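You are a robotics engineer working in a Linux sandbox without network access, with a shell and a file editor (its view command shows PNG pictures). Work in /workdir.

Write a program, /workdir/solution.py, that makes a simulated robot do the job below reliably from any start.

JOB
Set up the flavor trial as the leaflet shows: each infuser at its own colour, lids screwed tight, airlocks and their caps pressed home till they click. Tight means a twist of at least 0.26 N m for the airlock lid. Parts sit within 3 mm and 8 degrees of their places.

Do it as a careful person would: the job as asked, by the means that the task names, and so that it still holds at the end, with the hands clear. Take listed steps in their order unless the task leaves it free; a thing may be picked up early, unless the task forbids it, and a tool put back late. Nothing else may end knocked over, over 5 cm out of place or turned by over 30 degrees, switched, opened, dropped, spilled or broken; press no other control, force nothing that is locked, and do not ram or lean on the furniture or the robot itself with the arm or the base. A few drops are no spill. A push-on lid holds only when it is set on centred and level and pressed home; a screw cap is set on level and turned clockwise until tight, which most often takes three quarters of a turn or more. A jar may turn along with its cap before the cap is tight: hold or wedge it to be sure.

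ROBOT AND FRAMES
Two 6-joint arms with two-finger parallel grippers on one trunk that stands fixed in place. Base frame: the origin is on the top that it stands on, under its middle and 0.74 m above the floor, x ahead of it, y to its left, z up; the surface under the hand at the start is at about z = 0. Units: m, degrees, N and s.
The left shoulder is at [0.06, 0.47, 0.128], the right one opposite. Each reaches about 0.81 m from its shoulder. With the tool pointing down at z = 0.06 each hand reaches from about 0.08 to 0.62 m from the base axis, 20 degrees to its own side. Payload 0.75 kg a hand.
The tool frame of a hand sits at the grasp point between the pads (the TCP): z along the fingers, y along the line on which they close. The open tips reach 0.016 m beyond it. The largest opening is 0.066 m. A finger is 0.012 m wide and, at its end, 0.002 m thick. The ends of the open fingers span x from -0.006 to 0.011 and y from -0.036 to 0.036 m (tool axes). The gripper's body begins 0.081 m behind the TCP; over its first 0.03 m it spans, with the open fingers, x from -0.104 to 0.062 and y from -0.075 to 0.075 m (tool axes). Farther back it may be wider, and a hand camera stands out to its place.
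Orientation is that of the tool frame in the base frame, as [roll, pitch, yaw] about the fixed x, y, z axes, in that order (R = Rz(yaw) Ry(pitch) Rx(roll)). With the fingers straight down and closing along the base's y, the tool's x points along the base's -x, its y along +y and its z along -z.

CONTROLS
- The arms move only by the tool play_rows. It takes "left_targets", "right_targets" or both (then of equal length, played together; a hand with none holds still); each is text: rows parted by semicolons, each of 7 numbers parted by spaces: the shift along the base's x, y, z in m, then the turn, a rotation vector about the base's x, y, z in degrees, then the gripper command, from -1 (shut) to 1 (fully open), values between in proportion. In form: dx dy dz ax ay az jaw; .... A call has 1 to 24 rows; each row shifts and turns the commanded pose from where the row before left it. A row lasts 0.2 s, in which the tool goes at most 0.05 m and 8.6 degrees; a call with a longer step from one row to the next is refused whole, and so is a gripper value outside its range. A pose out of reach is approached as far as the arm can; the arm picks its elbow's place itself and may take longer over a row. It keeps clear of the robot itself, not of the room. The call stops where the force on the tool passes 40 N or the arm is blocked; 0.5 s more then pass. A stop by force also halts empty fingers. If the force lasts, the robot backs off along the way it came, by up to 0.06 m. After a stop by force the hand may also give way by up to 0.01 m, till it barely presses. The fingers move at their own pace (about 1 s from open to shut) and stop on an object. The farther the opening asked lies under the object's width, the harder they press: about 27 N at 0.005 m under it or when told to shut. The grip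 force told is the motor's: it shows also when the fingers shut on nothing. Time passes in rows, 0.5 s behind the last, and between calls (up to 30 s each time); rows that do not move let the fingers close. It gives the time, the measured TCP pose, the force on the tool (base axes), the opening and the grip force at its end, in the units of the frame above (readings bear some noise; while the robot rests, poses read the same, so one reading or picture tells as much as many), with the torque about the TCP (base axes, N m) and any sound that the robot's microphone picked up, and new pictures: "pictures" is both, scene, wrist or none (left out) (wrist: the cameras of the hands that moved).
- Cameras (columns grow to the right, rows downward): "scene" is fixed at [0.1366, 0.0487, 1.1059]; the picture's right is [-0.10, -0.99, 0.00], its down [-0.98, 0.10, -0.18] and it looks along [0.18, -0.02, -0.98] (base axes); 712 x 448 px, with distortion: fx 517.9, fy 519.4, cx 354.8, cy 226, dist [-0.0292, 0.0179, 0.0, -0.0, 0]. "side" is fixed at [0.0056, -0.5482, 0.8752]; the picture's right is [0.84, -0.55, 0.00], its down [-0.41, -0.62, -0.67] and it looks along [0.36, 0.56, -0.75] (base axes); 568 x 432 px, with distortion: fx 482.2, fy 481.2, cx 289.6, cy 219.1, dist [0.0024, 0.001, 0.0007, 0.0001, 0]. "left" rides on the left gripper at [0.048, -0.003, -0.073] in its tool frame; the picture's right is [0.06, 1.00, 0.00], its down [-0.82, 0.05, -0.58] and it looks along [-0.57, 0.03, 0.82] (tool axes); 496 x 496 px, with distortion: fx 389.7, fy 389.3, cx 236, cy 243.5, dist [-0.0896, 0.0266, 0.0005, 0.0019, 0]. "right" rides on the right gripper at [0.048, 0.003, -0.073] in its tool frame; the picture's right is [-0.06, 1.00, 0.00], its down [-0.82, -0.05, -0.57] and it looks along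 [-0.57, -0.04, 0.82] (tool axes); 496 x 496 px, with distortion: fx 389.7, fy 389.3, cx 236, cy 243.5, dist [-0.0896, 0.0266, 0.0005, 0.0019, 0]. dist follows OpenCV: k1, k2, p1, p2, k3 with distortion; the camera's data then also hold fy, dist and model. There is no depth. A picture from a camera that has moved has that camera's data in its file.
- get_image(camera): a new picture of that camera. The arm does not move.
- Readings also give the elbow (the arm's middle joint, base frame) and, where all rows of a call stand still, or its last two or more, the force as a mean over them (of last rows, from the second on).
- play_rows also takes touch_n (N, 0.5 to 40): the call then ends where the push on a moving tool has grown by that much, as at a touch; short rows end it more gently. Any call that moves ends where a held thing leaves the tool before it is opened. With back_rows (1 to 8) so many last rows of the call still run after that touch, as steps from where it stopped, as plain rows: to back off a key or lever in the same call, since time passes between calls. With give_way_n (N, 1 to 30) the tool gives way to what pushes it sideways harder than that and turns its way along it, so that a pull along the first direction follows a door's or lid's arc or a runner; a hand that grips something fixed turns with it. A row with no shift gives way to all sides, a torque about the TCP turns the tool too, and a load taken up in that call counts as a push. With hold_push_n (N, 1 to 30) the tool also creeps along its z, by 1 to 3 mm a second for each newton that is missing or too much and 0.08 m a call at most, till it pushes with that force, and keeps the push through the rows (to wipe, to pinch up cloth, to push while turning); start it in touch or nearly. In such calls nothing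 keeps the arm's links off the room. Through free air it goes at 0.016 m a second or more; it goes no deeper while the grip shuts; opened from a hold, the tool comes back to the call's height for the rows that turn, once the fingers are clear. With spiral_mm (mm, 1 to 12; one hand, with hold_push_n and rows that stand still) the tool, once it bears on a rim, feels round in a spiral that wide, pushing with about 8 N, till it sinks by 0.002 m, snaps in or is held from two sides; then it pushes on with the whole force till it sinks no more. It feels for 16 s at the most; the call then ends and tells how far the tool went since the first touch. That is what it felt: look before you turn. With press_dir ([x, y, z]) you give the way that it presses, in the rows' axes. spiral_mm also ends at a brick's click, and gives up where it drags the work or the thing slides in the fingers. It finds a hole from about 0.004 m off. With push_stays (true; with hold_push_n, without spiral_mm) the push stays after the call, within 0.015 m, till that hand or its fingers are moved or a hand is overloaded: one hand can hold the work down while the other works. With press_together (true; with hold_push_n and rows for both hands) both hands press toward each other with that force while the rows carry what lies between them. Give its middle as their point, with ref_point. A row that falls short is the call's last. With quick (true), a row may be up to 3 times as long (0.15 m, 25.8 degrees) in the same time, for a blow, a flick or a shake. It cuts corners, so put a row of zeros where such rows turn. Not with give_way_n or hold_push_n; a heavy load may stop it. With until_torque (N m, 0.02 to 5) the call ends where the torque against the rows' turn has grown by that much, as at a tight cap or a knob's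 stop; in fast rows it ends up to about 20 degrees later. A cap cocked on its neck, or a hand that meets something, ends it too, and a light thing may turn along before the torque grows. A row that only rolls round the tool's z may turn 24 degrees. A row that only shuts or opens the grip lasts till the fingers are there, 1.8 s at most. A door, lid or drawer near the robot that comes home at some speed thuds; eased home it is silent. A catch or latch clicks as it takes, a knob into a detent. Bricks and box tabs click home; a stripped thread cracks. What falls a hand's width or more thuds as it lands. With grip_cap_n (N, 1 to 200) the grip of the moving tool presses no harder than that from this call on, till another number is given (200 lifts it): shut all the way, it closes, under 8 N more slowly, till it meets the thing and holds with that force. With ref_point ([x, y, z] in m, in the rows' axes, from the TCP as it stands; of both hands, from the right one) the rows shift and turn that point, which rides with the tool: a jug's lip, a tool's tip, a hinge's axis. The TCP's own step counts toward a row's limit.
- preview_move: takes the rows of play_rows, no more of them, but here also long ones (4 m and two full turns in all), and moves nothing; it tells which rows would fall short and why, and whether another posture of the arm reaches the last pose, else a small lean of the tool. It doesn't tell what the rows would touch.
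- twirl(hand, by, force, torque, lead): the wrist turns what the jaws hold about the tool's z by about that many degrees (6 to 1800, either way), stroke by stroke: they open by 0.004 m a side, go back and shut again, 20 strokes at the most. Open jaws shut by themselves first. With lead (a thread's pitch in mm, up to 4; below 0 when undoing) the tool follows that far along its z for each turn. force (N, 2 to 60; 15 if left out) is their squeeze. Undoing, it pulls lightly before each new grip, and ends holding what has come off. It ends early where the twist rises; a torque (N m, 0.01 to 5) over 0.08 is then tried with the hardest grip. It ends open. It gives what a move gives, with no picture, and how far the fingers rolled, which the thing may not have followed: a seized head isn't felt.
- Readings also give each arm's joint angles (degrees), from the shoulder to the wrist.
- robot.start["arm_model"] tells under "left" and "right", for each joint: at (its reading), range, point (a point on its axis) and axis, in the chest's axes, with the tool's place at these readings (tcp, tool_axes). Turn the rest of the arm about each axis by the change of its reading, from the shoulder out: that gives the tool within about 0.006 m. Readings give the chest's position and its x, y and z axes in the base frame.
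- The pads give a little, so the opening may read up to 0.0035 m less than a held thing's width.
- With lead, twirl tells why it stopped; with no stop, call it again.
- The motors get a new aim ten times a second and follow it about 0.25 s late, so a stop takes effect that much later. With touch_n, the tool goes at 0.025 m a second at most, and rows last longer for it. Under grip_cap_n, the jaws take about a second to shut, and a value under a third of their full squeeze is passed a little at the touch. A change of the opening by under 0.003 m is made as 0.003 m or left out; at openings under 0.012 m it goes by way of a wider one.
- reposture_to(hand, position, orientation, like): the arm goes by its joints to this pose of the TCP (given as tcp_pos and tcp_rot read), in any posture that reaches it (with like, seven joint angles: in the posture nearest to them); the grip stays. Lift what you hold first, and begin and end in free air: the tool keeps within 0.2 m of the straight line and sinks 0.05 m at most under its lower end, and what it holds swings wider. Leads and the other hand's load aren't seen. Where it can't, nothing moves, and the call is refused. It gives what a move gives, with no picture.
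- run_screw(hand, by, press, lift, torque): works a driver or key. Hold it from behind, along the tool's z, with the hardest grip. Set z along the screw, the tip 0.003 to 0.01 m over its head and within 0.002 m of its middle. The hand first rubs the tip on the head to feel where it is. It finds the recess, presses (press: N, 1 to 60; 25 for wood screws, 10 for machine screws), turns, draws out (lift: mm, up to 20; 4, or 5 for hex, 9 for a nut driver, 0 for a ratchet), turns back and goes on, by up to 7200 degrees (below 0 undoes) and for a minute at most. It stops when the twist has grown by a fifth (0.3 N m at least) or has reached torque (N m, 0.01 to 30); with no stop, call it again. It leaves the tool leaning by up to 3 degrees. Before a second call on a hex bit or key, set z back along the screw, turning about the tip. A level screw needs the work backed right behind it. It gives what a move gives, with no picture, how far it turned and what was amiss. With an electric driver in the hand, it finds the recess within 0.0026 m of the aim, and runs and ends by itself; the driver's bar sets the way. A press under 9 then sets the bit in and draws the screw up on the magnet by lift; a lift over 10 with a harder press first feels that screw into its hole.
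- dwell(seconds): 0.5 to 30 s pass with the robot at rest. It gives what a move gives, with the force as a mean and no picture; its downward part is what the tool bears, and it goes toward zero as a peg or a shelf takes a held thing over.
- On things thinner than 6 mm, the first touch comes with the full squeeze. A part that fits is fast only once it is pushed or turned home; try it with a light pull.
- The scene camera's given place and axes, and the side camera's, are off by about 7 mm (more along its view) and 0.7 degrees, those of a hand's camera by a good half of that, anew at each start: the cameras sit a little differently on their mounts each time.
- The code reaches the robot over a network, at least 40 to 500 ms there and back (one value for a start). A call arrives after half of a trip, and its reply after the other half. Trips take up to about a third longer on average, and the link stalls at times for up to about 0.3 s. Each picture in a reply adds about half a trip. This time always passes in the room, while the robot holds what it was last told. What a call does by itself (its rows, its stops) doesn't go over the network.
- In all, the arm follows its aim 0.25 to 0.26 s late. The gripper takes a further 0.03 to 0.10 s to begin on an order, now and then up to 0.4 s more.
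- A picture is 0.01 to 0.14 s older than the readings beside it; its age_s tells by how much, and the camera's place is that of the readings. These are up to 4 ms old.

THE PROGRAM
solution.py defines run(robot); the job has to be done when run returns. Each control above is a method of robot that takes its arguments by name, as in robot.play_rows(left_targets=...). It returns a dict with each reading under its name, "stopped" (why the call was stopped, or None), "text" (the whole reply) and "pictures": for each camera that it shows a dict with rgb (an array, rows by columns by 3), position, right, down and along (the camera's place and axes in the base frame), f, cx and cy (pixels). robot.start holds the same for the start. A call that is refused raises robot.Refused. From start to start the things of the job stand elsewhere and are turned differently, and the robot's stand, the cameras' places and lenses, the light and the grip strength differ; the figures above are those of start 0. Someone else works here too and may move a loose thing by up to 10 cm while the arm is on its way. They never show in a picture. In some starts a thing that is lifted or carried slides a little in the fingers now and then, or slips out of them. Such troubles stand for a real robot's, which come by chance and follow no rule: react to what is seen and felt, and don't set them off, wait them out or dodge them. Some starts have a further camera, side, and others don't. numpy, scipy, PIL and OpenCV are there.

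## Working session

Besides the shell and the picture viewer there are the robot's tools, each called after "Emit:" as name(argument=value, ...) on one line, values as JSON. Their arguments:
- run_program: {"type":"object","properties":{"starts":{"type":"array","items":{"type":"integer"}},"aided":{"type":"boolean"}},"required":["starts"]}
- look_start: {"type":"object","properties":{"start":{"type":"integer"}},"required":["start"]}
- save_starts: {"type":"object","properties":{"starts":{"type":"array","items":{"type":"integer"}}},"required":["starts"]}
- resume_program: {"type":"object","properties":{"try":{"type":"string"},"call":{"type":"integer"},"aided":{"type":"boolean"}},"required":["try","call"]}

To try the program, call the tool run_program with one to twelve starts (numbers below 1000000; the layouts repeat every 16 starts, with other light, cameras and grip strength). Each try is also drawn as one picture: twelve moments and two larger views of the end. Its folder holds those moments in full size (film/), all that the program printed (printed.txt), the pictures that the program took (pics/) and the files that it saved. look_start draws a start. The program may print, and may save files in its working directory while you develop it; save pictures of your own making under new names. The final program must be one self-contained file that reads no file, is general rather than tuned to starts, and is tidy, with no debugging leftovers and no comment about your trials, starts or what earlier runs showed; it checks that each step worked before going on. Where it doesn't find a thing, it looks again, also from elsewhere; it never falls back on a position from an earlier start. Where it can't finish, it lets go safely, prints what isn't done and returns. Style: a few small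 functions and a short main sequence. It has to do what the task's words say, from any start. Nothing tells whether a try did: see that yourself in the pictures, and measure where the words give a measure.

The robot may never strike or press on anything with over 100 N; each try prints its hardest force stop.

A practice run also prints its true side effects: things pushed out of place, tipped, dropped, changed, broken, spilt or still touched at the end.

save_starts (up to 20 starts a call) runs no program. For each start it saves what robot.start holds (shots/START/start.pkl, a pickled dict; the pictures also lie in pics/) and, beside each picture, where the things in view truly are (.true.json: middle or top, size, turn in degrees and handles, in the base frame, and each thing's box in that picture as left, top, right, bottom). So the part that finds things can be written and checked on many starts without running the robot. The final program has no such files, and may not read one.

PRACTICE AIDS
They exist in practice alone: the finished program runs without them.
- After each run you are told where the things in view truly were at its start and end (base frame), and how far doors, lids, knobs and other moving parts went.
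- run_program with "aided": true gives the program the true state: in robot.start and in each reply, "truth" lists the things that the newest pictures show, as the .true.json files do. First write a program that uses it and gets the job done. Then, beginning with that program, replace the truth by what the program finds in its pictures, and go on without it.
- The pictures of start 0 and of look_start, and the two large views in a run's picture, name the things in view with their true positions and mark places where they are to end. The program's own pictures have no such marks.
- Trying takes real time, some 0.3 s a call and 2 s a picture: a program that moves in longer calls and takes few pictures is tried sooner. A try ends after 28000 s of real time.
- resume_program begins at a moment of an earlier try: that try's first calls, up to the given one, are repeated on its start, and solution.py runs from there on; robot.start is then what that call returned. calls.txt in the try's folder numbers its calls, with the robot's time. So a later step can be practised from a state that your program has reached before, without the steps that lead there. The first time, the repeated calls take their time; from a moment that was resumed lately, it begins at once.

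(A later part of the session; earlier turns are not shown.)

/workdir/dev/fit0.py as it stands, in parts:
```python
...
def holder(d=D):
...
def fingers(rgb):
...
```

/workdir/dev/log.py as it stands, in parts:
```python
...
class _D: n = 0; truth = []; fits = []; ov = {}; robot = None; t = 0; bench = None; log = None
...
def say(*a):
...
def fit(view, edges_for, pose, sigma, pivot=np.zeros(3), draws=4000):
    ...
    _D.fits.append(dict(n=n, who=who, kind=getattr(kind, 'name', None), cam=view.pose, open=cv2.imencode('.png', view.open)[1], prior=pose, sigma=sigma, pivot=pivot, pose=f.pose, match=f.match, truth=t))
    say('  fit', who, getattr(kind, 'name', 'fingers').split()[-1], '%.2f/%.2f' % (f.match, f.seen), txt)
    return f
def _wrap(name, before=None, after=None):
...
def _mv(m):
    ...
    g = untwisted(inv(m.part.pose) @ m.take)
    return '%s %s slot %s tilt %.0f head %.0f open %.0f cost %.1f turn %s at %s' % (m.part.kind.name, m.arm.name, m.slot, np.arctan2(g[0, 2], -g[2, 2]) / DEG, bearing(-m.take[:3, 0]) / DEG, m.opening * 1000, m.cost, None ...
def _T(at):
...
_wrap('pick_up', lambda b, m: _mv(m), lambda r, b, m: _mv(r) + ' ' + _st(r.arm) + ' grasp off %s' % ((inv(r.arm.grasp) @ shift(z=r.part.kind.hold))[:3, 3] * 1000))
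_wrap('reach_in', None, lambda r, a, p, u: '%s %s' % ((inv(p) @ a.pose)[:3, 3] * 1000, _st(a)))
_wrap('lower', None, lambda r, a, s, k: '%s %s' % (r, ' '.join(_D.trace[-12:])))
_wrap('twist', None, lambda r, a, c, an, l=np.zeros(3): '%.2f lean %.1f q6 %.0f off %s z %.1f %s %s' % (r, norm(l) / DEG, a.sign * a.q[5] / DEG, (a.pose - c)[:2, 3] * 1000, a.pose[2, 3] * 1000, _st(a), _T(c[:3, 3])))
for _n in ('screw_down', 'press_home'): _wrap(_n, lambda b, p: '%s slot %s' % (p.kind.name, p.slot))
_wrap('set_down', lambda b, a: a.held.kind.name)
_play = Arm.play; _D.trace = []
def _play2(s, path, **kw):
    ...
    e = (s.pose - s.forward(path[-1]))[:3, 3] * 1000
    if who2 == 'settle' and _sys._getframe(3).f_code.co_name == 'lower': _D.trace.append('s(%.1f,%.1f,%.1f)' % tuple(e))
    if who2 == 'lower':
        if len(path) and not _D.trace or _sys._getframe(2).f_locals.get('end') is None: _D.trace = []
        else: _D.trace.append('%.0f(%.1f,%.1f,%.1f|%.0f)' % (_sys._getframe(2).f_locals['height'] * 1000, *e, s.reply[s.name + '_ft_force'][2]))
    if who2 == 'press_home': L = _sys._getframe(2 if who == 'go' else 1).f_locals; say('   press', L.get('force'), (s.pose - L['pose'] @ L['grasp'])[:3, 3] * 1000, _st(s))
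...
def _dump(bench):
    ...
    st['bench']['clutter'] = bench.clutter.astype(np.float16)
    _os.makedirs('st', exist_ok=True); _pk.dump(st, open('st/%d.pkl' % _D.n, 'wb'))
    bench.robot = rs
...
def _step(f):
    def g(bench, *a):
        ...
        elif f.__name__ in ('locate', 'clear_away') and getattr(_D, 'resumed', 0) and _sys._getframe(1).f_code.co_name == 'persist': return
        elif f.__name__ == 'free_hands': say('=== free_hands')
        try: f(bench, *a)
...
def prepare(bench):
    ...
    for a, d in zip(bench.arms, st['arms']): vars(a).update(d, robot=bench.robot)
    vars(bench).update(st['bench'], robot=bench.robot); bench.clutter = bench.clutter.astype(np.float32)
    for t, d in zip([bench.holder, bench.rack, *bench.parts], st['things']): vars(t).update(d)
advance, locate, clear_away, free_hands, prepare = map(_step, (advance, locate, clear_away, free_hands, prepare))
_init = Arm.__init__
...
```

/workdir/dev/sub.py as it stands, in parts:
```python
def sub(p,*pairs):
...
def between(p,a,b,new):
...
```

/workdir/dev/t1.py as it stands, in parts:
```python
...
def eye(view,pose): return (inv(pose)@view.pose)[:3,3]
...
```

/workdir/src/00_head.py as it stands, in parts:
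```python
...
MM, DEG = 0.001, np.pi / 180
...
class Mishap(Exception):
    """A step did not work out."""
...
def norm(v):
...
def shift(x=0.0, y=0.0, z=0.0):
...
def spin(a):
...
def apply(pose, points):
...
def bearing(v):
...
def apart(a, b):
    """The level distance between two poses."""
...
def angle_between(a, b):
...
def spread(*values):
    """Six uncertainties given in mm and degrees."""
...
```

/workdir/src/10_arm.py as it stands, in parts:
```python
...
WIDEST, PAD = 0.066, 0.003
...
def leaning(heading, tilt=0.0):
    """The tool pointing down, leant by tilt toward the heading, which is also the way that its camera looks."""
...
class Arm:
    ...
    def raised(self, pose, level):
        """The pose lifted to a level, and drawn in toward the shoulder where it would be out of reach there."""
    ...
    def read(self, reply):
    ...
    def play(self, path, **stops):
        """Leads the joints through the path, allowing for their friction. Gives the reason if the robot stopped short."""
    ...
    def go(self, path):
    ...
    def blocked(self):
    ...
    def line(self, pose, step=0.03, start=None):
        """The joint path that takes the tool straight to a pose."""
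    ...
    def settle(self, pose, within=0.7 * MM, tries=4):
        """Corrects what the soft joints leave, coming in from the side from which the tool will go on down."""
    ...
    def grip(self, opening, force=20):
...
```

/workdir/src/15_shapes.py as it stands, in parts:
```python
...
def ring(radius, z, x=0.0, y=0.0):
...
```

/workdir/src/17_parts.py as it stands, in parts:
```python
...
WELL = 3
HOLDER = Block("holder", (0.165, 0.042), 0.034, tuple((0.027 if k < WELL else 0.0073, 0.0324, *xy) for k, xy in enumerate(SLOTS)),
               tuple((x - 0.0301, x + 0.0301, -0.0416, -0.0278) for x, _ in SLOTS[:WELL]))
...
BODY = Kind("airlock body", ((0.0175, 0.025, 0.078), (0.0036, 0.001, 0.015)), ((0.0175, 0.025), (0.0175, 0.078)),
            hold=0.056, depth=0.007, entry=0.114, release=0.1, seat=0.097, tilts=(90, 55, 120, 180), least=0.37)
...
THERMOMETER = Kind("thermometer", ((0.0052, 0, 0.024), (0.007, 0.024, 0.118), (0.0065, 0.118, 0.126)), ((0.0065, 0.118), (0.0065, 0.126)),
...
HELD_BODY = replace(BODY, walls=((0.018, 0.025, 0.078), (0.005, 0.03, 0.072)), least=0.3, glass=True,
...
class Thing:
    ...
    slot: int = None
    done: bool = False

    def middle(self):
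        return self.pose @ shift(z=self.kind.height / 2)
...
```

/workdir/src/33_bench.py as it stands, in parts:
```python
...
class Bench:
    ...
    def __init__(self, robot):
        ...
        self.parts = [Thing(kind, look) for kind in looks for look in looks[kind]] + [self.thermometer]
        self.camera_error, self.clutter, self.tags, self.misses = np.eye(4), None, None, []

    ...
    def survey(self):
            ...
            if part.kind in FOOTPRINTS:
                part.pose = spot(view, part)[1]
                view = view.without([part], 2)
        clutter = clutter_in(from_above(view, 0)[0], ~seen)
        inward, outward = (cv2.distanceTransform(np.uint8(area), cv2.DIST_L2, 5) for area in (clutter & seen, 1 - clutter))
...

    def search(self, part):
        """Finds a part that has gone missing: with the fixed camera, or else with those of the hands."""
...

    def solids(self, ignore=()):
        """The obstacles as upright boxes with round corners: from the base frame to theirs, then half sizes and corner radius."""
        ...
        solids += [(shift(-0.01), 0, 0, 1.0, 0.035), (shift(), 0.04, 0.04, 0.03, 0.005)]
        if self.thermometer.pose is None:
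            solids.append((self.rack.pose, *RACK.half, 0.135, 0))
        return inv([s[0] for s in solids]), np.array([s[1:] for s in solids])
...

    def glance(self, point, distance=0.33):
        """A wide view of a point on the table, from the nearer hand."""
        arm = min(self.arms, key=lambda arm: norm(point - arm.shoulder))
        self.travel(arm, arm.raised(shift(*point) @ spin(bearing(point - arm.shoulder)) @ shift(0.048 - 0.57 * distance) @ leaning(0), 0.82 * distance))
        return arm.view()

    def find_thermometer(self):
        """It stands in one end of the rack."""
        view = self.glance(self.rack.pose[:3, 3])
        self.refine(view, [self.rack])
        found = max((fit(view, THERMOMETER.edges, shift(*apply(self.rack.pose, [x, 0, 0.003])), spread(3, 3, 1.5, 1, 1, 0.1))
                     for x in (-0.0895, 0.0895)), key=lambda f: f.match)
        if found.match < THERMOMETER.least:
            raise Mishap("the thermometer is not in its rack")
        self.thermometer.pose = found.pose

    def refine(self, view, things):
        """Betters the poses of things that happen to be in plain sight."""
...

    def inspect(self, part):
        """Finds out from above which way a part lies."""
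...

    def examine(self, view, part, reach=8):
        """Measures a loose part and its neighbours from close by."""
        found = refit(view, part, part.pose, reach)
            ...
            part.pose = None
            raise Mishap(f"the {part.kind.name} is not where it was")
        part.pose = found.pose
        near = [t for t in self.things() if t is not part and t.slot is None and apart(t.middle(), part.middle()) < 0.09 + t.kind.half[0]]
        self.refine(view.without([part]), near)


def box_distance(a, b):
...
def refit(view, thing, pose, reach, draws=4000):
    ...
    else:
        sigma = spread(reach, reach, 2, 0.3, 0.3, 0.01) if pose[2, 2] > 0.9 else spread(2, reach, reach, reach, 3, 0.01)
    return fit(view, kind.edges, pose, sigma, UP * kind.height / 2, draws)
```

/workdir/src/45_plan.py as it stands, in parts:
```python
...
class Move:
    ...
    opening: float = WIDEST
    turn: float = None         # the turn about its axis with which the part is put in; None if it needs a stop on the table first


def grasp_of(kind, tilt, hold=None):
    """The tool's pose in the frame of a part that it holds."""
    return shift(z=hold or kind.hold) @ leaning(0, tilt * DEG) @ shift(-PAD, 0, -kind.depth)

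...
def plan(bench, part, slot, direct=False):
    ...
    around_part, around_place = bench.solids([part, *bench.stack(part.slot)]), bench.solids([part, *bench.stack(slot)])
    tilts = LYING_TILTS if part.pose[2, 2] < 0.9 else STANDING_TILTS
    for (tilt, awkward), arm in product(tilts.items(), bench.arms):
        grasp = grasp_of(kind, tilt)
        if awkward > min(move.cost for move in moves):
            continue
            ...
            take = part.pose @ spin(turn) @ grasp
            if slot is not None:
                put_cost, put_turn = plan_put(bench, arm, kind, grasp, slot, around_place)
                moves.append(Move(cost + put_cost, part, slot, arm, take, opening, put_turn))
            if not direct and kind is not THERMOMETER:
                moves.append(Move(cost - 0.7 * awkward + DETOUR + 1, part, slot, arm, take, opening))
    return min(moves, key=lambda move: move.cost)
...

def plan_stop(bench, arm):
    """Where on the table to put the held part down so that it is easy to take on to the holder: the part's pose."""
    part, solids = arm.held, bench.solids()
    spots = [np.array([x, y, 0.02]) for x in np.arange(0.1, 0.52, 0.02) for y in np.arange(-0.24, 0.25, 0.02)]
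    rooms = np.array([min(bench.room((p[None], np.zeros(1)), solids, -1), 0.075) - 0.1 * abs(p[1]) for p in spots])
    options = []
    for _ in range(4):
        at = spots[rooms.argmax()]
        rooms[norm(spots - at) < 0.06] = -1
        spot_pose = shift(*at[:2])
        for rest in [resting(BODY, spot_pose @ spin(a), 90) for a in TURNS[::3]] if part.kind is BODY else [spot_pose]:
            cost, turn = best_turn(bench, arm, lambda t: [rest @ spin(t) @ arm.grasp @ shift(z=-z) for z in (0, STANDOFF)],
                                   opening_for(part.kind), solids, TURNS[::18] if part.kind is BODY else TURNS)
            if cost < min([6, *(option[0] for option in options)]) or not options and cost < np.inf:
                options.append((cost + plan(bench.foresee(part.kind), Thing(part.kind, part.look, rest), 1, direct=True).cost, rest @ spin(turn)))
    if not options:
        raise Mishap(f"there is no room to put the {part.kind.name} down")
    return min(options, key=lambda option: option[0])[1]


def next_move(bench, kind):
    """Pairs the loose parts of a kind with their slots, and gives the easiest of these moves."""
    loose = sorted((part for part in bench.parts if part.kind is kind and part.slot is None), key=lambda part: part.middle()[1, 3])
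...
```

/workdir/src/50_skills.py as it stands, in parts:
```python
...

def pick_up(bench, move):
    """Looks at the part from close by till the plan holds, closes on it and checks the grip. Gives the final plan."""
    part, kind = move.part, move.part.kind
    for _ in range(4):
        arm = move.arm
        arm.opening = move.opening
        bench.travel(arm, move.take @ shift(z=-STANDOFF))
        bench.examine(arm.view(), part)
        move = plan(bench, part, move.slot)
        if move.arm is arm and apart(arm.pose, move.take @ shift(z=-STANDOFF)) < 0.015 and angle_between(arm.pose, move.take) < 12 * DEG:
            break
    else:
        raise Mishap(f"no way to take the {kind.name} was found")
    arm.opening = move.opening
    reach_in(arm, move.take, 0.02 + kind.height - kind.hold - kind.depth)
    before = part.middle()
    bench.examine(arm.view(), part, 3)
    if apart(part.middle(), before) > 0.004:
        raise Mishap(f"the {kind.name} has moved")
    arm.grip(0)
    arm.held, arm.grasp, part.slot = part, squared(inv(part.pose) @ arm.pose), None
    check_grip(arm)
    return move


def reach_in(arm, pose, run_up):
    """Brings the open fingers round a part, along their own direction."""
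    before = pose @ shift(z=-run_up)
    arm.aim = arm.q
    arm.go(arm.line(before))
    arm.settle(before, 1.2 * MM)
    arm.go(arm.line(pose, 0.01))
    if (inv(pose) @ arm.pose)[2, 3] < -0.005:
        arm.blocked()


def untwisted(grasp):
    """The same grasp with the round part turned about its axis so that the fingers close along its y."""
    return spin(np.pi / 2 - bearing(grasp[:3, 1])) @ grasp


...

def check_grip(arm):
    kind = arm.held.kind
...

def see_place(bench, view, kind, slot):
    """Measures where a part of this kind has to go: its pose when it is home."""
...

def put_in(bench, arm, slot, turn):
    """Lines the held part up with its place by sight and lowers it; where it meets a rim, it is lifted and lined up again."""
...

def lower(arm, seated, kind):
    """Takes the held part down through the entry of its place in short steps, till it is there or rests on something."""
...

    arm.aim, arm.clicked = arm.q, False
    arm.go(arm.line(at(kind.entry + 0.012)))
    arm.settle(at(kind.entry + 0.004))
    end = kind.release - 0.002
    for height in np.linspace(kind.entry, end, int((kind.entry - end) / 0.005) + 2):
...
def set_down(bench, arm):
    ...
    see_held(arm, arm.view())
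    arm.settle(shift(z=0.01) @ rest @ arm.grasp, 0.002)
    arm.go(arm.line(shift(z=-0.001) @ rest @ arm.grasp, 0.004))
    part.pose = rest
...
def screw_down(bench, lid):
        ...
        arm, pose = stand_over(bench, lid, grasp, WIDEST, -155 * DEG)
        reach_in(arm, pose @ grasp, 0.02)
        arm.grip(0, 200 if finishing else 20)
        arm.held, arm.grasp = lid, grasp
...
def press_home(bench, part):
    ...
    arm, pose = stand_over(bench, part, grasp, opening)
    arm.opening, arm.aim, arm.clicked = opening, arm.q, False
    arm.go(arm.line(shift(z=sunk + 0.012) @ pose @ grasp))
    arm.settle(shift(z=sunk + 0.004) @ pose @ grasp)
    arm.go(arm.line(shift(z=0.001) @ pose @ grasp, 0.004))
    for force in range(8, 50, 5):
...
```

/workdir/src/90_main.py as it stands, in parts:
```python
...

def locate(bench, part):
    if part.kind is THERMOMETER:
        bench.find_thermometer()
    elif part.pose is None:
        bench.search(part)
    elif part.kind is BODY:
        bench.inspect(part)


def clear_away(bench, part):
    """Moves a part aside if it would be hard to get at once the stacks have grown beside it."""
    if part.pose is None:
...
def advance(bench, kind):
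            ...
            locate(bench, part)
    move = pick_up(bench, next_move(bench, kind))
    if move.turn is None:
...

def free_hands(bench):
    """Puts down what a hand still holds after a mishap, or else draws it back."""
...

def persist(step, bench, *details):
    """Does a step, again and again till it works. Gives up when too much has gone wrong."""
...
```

View /workdir/v/a.png

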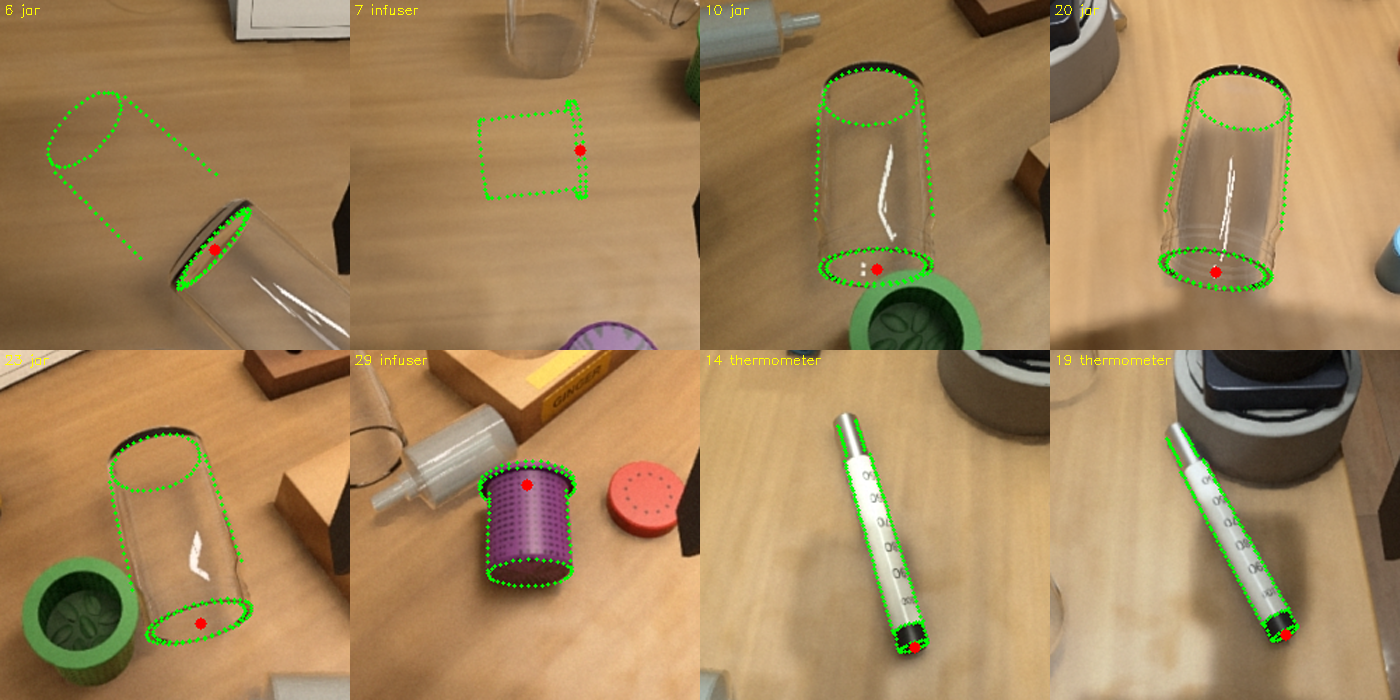

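```bash
cd /workdir && cat > /tmp/p5.py <<'EOF'
exec(open('/workdir/dev/sub.py').read())
sub('src/33_bench.py','self.camera_error, self.clutter, self.tags, self.misses = np.eye(4), None, None, []','self.camera_error, self.clutter, self.bare, self.tags, self.misses = np.eye(4), None, None, None, []',
'''                part.pose = spot(view, part)[1]
                view = view.without([part], 2)
''','''                part.likeness, part.pose = spot(view, part)
                view = view.without([part], 2)
        self.bare = view.without(self.things())
''')
between('src/33_bench.py','    def search(','    def solids(','''    def lookouts(self):
        """Pictures to search in, each with an earlier one to compare it with, if there is one."""
        view = self.overview()
        yield from ((view, self.bare), (view, None))
        for x, y in product((0.25, 0.45), (0, 0.27, -0.27)):
            yield self.glance(np.array([x, y, 0])), None

    def search(self, part):
        """Finds a part that has gone missing, whichever way up it is."""
        for view, before in self.lookouts():
            view, misses = view.without(self.things(), 3), [pose for kind, pose in self.misses if kind is part.kind]
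            spots = [spot(view, part, fallen, before, misses) for fallen in {part.kind not in FOOTPRINTS, True}]
            for likeness, pose in sorted(spots, key=lambda found: -found[0]):
                if likeness > 0.25 and self.inspect(part, pose):
                    return
        raise Mishap(f"the {part.kind.name} is not found")

    def check_holder(self):
        """Finds the holder anew if it has been moved."""
        seated = [part for part in self.parts if part.slot is not None]
        view = self.overview()
        here = refit(view.without(seated), self.holder, self.holder.pose, 3)
        there = refit(view, self.holder, spot(view, self.holder)[1], 4)
        if here.match < HOLDER.least < there.match - 0.1:
            self.holder.pose = shift(*there.pose[:2, 3]) @ spin(bearing(there.pose[:3, 0]))
            for part in seated:
                part.pose = self.place(part.kind, part.slot)

''')
between('src/33_bench.py','    def glance(','    def find_thermometer','''    def glance(self, point, distance=0.33):
        """A wide view of a point on the table, from the hand and the side that have it easiest."""
        solids, options = self.solids(), []
        for arm, turn, farther in product(self.arms, DEG * np.array([0, -45, 45, -90, 90, 180]), (0, 0.07)):
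            heading, far = bearing(point - arm.shoulder) + turn, distance + farther
            wanted = shift(*point[:2], 0.82 * far) @ spin(heading) @ shift(0.048 - 0.57 * far) @ leaning(0)
            pose = arm.raised(wanted, 0)
            options.append((work_cost(self, arm, [pose], arm.opening, solids) + abs(turn) + 50 * (apart(pose, wanted) + farther), arm, pose))
        _, arm, pose = min(options, key=lambda option: option[0])
        self.travel(arm, pose)
        return arm.view()

''')
between('src/33_bench.py','    def find_thermometer','    def refine','''    def find_thermometer(self):
        """It stands in one end of the rack, unless it has fallen."""
        view = self.glance(self.rack.pose[:3, 3])
        self.refine(view, [self.rack])
        found = max((fit(view, THERMOMETER.edges, shift(*apply(self.rack.pose, [x, 0, 0.003])), spread(3, 3, 1.5, 1, 1, 0.1))
                     for x in (-0.0895, 0.0895)), key=lambda f: f.match)
        self.thermometer.pose = found.pose if found.match > THERMOMETER.least else None

''')
between('src/33_bench.py','    def inspect(','    def examine','''    def inspect(self, part, pose):
        """Finds out from above which way a part lies. Tells whether it is there at all."""
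        kind, part.pose = part.kind, pose
        at = shift(*part.middle()[:2, 3]) @ spin(bearing(pose[:3, 2]))
        view = self.glance(at[:3, 3], 0.12 + 1.2 * max(kind.height, 2 * kind.radius))
        clear = view.without([other for other in self.parts if other is not part and other.pose is not None], 1)
        guesses = [resting(kind, at @ spin(turn * DEG), tilt) for tilt in kind.tilts for turn in range(0, 360, 30 if tilt % 180 else 360)]
        part.pose = max((refit(clear, part, guess, 10) for guess in guesses), key=lambda f: (f.match - kind.least) * f.points).pose
        return self.examine(view, part, 2)

''')
sub('src/33_bench.py','"""Measures a loose part and its neighbours from close by."""','"""Measures a loose part and its neighbours from close by. Tells whether it is there."""',
'''            raise Mishap(f"the {part.kind.name} is not where it was")
''','''            return False
''','''        self.refine(view.without([part]), near)
''','''        self.refine(view.without([part]), near)
        return True
''',
'if pose[2, 2] > 0.9 else','if abs(pose[2, 2]) > 0.9 else',
'''        if self.thermometer.pose is None:
''','''        if self.thermometer.pose is None and not any(arm.held is self.thermometer for arm in self.arms):
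''')
sub('src/17_parts.py','    done: bool = False\n','    done: bool = False\n    likeness: float = 0.0    # how much it looked like itself from afar\n')

sub('src/45_plan.py','''    turn: float = None         # the turn about its axis with which the part is put in; None if it needs a stop on the table first
''','''    direct: bool = False       # whether it goes straight to its slot, without a stop on the table
''',
'''    tilts = LYING_TILTS if part.pose[2, 2] < 0.9 else STANDING_TILTS
''','''    standing, upside_down = part.pose[2, 2] > 0.9, part.pose[2, 2] < -0.9
''','''product(tilts.items(), bench.arms):
        grasp = grasp_of(kind, tilt)
''','''product((STANDING_TILTS if standing else LYING_TILTS).items(), bench.arms):
        grasp = grasp_of(kind, tilt, kind.height / 2 if upside_down else kind.hold)
''','''            if slot is not None:
                put_cost, put_turn = plan_put(bench, arm, kind, grasp, slot, around_place)
                moves.append(Move(cost + put_cost, part, slot, arm, take, opening, put_turn))
            if not direct and kind is not THERMOMETER:
''','''            if slot is not None and not upside_down:
                moves.append(Move(cost + plan_put(bench, arm, kind, grasp, slot, around_place)[0], part, slot, arm, take, opening, True))
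            if not direct and not (standing and kind is THERMOMETER):
''','def grasp_of(kind, tilt, hold=None):','def grasp_of(kind, tilt, hold):','shift(z=hold or kind.hold)','shift(z=hold)')
between('src/45_plan.py','def plan_stop(','def next_move','''def plan_stop(bench, arm):
    """Where and how to put the held part down so that it is easy to take on to the holder: the part's pose."""
    part, kind, solids = arm.held, arm.held.kind, bench.solids()
    spots = np.array([(x, y, 0.02) for x in np.arange(0.1, 0.52, 0.02) for y in np.arange(-0.24, 0.25, 0.02)])
    rooms = np.array([min(bench.room((p[None], np.zeros(1)), solids, -1), 0.075) - 0.1 * abs(p[1]) for p in spots])
    options = []
    for _ in range(4):
        at = spots[rooms.argmax()]
        rooms[norm(spots - at) < 0.06] = -1
        for tilt, heading in [(0, 0)] * (0 in kind.tilts) + [(90, heading) for heading in TURNS[::3]]:
            rest = resting(kind, shift(*at[:2]) @ spin(heading), tilt)
            cost, turn = best_turn(bench, arm, lambda t: [rest @ spin(t) @ arm.grasp @ shift(z=-z) for z in (0, STANDOFF)],
                                   opening_for(kind), solids, TURNS[::18] if tilt else TURNS)
            if cost < min([40, *(option[0] for option in options)]):
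                onward = plan(bench.foresee(kind), Thing(kind, part.look, rest), WELL if kind is THERMOMETER else 1, direct=True)
                options.append((cost + min(onward.cost, 40), rest @ spin(turn)))
    if not options:
        raise Mishap(f"there is no room to put the {kind.name} down")
    return min(options, key=lambda option: option[0])[1]


''')

between('src/50_skills.py','def pick_up(','def untwisted','''def pick_up(bench, move):
    """Looks at the part from close by till the plan holds, closes on it and checks the grip. Gives the final plan."""
    part, kind = move.part, move.part.kind
    for _ in range(4):
        arm = move.arm
        arm.opening = move.opening
        bench.travel(arm, move.take @ shift(z=-STANDOFF))
        if not bench.examine(arm.view(), part):
            raise Mishap(f"the {kind.name} is not where it was")
        move = plan(bench, part, move.slot)
        if move.arm is arm and apart(arm.pose, move.take @ shift(z=-STANDOFF)) < 0.015 and angle_between(arm.pose, move.take) < 12 * DEG:
            break
    else:
        raise Mishap(f"no way to take the {kind.name} was found")
    arm.opening, seen = move.opening, part.middle()
    line_up(arm, move.take @ shift(z=kind.hold + kind.depth - kind.height - 0.02), 1.2 * MM)
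    if not bench.examine(arm.view(), part, 3) or apart(part.middle(), seen) > 0.004:
        raise Mishap(f"the {kind.name} has moved")
    reach_in(arm, shift(*(part.middle() - seen)[:3, 3]) @ move.take)
    arm.grip(0)
    arm.held, arm.grasp, part.slot = part, squared(inv(part.pose) @ arm.pose), None
    check_grip(arm)
    return move


def line_up(arm, pose, within=0.7 * MM):
    """Brings the tool exactly to a pose close by."""
    arm.aim = arm.q
    arm.go(arm.line(shift(z=0.006) @ pose))
    arm.settle(pose, within)


def reach_in(arm, pose):
    """Brings the open fingers round a part."""
    arm.go(arm.line(pose, 0.01))
    if 0.003 < (inv(arm.pose) @ pose)[2, 3] < 0.008:
        arm.aim = arm.q
        arm.go(arm.line(pose, 0.01))
    if (inv(arm.pose) @ pose)[2, 3] > 0.004:
        arm.blocked()


''')
between('src/50_skills.py','def check_grip(','def see_place','''def holding(arm):
    return 1.4 * arm.held.kind.radius < arm.width < 2 * arm.held.kind.radius + 0.002


def check_grip(arm):
    if not holding(arm):
        raise Mishap(f"the {arm.held.kind.name} is not between the fingers as it should be")


def see_held(arm, view):
    """Measures how the part lies in the fingers. Tells whether it is seen there."""
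    part, kind = arm.held, HELD_BODY if arm.held.kind is BODY else arm.held.kind
    check_grip(arm)
    grasp = squared(arm.grasp)
    for slide in (2, 6):
        found = fit(view, kind.edges, arm.pose @ inv(grasp), spread(slide, 0.7, slide, 0.7, 1.5 * slide, 0.01), apply(grasp, [PAD, 0, kind.depth]))
        if found.match > kind.least:
            part.pose, arm.grasp = found.pose, untwisted(inv(found.pose) @ arm.pose)
            return True
    return False


''')
between('src/50_skills.py','def put_in(','def lower','''def put_in(bench, arm, slot):
    """Lines the held part up with its place by sight and lowers it; where it meets a rim, it is lifted and lined up again."""
    part, kind = arm.held, arm.held.kind
    turn = plan_put(bench, arm, kind, squared(arm.grasp), slot, bench.solids(bench.stack(slot)))[1]
    low_enough = min(kind.release + 0.008, 0.6 * kind.entry + 0.4 * kind.release)
    for aside in MM * np.array([(0, 0), (0, 0), (1.3, 0), (-1.3, 0), (0, 1.3), (0, -1.3)]):
        bench.travel(arm, bench.place(kind, slot) @ spin(turn) @ peek_pose(kind, arm.grasp))
        view = arm.view()
        if not see_held(arm, view):
            raise Mishap(f"the {kind.name} is not seen in the fingers")
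        seat = see_place(bench, view.without([part], 5), kind, slot)
        lower(arm, seat @ spin(turn) @ shift(*aside) @ arm.grasp, kind)
        if see_held(arm, arm.view()) and apply(inv(seat) @ part.pose, ring(kind.radius, kind.seat)[:, :3])[:, 2].max() < low_enough:
            break
    else:
        raise Mishap(f"the {kind.name} does not go in")
    part.slot, part.pose = slot, seat
    let_go(arm)
    check_seat(arm.view(), part)
    part.done = arm.clicked or kind not in FASTENINGS


''')
sub('src/50_skills.py','''    arm.aim, arm.clicked = arm.q, False
    arm.go(arm.line(at(kind.entry + 0.012)))
    arm.settle(at(kind.entry + 0.004))
''','''    arm.clicked = False
    line_up(arm, at(kind.entry + 0.005))
''','''    arm.settle(shift(z=0.01) @ rest @ arm.grasp, 0.002)
''','''    line_up(arm, shift(z=0.01) @ rest @ arm.grasp, 0.002)
''','''        reach_in(arm, pose @ grasp, 0.02)
''','''        line_up(arm, shift(z=0.02) @ pose @ grasp, 1.2 * MM)
        reach_in(arm, pose @ grasp)
''','''    arm.opening, arm.aim, arm.clicked = opening, arm.q, False
    arm.go(arm.line(shift(z=sunk + 0.012) @ pose @ grasp))
    arm.settle(shift(z=sunk + 0.004) @ pose @ grasp)
''','''    arm.opening, arm.clicked = opening, False
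    line_up(arm, shift(z=sunk + 0.005) @ pose @ grasp)
''')
between('src/90_main.py','def locate(','def clear_away','''def locate(bench, part):
    """Has a closer look at a part where the fixed camera leaves a doubt."""
    if part.kind is THERMOMETER:
        bench.find_thermometer()
    elif part.pose is not None and (part.kind is BODY or part.likeness < 0.4):
        bench.inspect(part, part.pose)
    if part.pose is None:
        bench.search(part)


''')
between('src/90_main.py','    move = pick_up(bench, next_move','def persist','''    if parts:
        move = pick_up(bench, next_move(bench, kind))
        put_in(bench, move.arm, move.slot) if move.direct else set_down(bench, move.arm)


def recover(bench):
    """Frees the hands after a mishap, and sees whether the holder is still in its place."""
    for arm in bench.arms:
        part = arm.held
        if part and part.slot is None and holding(arm):
            put_in(bench, arm, WELL) if part.kind is THERMOMETER else set_down(bench, arm)
        elif part:
            if part.slot is None:
                part.pose = None
            let_go(arm)
        elif not arm.parked:
            arm.play([arm.q])
            arm.play(arm.line(arm.pose @ shift(z=-0.03)))
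    bench.check_holder()


''')
sub('src/90_main.py','free_hands(bench)','recover(bench)')
sub('dev/log.py',"None if m.turn is None else round(m.turn / DEG)","m.direct","lambda r, a, p, u: '%s %s' % ((inv(p)","lambda r, a, p: '%s %s' % ((inv(p)",
"advance, locate, clear_away, free_hands, prepare = map(_step, (advance, locate, clear_away, free_hands, prepare))","advance, locate, clear_away, recover, prepare = map(_step, (advance, locate, clear_away, recover, prepare))",
"elif f.__name__ == 'free_hands': say('=== free_hands')","elif f.__name__ == 'recover': say('=== recover')",
"if who2 == 'settle' and _sys._getframe(3).f_code.co_name == 'lower':","if who2 == 'line_up': _D.trace = []\n    if who2 == 'settle' and _sys._getframe(4).f_code.co_name == 'lower':",
"""        if len(path) and not _D.trace or _sys._getframe(2).f_locals.get('end') is None: _D.trace = []
        else: _D.trace""","""        _D.trace""",
"""    say('  fit', who,""","""    if who != '<genexpr>' or f.match > .45 or kind is THERMOMETER: say('  fit', who,""",
"    _os.makedirs('st', exist_ok=True);","    st['bench']['bare'] = (dict(bench.bare.picture, rgb=cv2.imencode('.png', bench.bare.rgb)[1]), bench.bare.pose, cv2.imencode('.png', bench.bare.open)[1])\n    _os.makedirs('st', exist_ok=True);",
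"bench.clutter = bench.clutter.astype(np.float32)\n","bench.clutter = bench.clutter.astype(np.float32)\n    p, c, o = bench.bare; bench.bare = View(dict(p, rgb=cv2.imdecode(p['rgb'], 1)), c); bench.bare.open = cv2.imdecode(o, 0)\n",
"_wrap('set_down',","_wrap('spot', None, lambda r, v, t, *a: '%s %.2f %s%s' % (t.kind.name, r[0], r[1][:2, 3] * 1000, ' fallen' if a and a[0] else ''))\n_wrap('set_down',")
EOF
python3 /tmp/p5.py; ./build.sh dev/log.py; python3 dev/t5.py | cut -c1-210
```

```text
1499 solution.py
16 0.62  ypg  R0.60  T0.30/-0.02  hol 0.52 e4  rac 0.62  lid 0.94 e4  cap 0.96 e5  inf 0.52 e8  bod 0.81 e6  bel 0.78 e5  jar 0.75 e4 t6.2
17 0.59  ypg  R0.53  T0.19/0.38  hol 0.63 e8  rac 0.55  lid 0.98 e11  cap 0.89 e9  inf 0.77 e9  bod 0.83 e9  bel 0.91 e11  jar 0.69 e10 t6.3
18 0.64  ypg  R0.64  T0.29/-0.05  hol 0.53 e5  rac 0.73  lid 0.95 e5  cap 0.97 e5  inf 0.58 e4  bod 0.84 e2  bel 0.80 e4  jar 0.59 e4 t6.9
19 0.59  ypg  R0.61  T0.26/-0.07  hol 0.67 e14  rac 0.75  lid 0.96 e15  cap 0.97 e14  inf 0.62 e14  bod 0.82 e14  bel 0.78 e15  jar 0.71 e16 t6.3
20 0.61  ypg  R0.55  T0.32/0.01  hol 0.62 e11  rac 0.59  lid 0.97 e13  cap 0.97 e7  inf 0.58 e6  bod 0.89 e8  bel 0.89 e14  jar 0.74 e11 t6.1
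21 0.58  ypg  R0.58  T0.14/-0.08  hol 0.49 e4  rac 0.62  lid 0.92 e2  cap 0.95 e1  inf 0.51 e5  bod 0.78 e5  bel 0.69 e16  jar 0.75 e5 t6.7
22 0.60  ypg  R0.59  T0.27/-0.10  hol 0.58 e12  rac 0.70  lid 0.91 e17  cap 0.77 e9  inf 0.61 e10  bod 0.79 e16  bel 0.80 e23  jar 0.70 e10 t6.0
23 0.58  ypg  R0.58  T0.35/-0.01  hol 0.56 e11  rac 0.69  lid 0.97 e14  cap 0.94 e11  inf 0.58 e11  bod 0.55 e14  bel 0.94 e15  jar 0.69 e12 t6.1
24 0.59  ypg  R0.59  T0.40/-0.06  hol 0.61 e5  rac 0.69  lid 0.97 e6  cap 0.97 e6  inf 0.58 e9  bod 0.73 e5  bel 0.69 e6  jar 0.71 e6 t6.7
25 0.66  ypg  R0.60  T0.38/-0.00  hol 0.53 e9  rac 0.68  lid 0.85 e8  cap 0.97 e14  inf 0.57 e21  bod 0.86 e17  bel 0.81 e10  jar 0.62 e13 t6.9
26 0.61  ypg  R0.59  T0.33/-0.05  hol 0.59 e14  rac 0.67  lid 0.95 e13  cap 0.95 e17  inf 0.55 e23  bod 0.78 e16  bel 0.87 e14  jar 0.75 e17 t6.7
27 0.59  ypg  R0.62  T0.27/-0.09  hol 0.52 e9  rac 0.77  lid 0.97 e9  cap 0.78 e6  inf 0.65 e11  bod 0.67 e12  bel 0.85 e7  jar 0.63 e11 t6.6
28 0.62  ypg  R0.56  T0.31/-0.05  hol 0.53 e8  rac 0.67  lid 0.85 e9  cap 0.98 e7  inf 0.64 e12  bod 0.89 e11  bel 0.96 e11  jar 0.20 e7 t5.9
29 0.57  ypg  R0.46  T0.17/-0.03  hol 0.52 e5  rac 0.62  lid 0.94 e6  cap 0.95 e4  inf 0.76 e9  bod 0.77 e7  bel 0.86 e10  jar 0.55 e9 t5.0
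30 0.64  ypg  R0.60  T0.33/-0.03  hol 0.61 e17  rac 0.70  lid 0.94 e15  cap 0.94 e18  inf 0.56 e22  bod 0.80 e17  bel 0.88 e14  jar 0.39 e20 t5.6
31 0.55  ypg  R0.60  T0.27/-0.09  hol 0.65 e13  rac 0.79  lid 0.97 e12  cap 0.97 e11  inf 0.68 e16  bod 0.82 e15  bel 0.98 e12  jar 0.64 e22 t7.0
```

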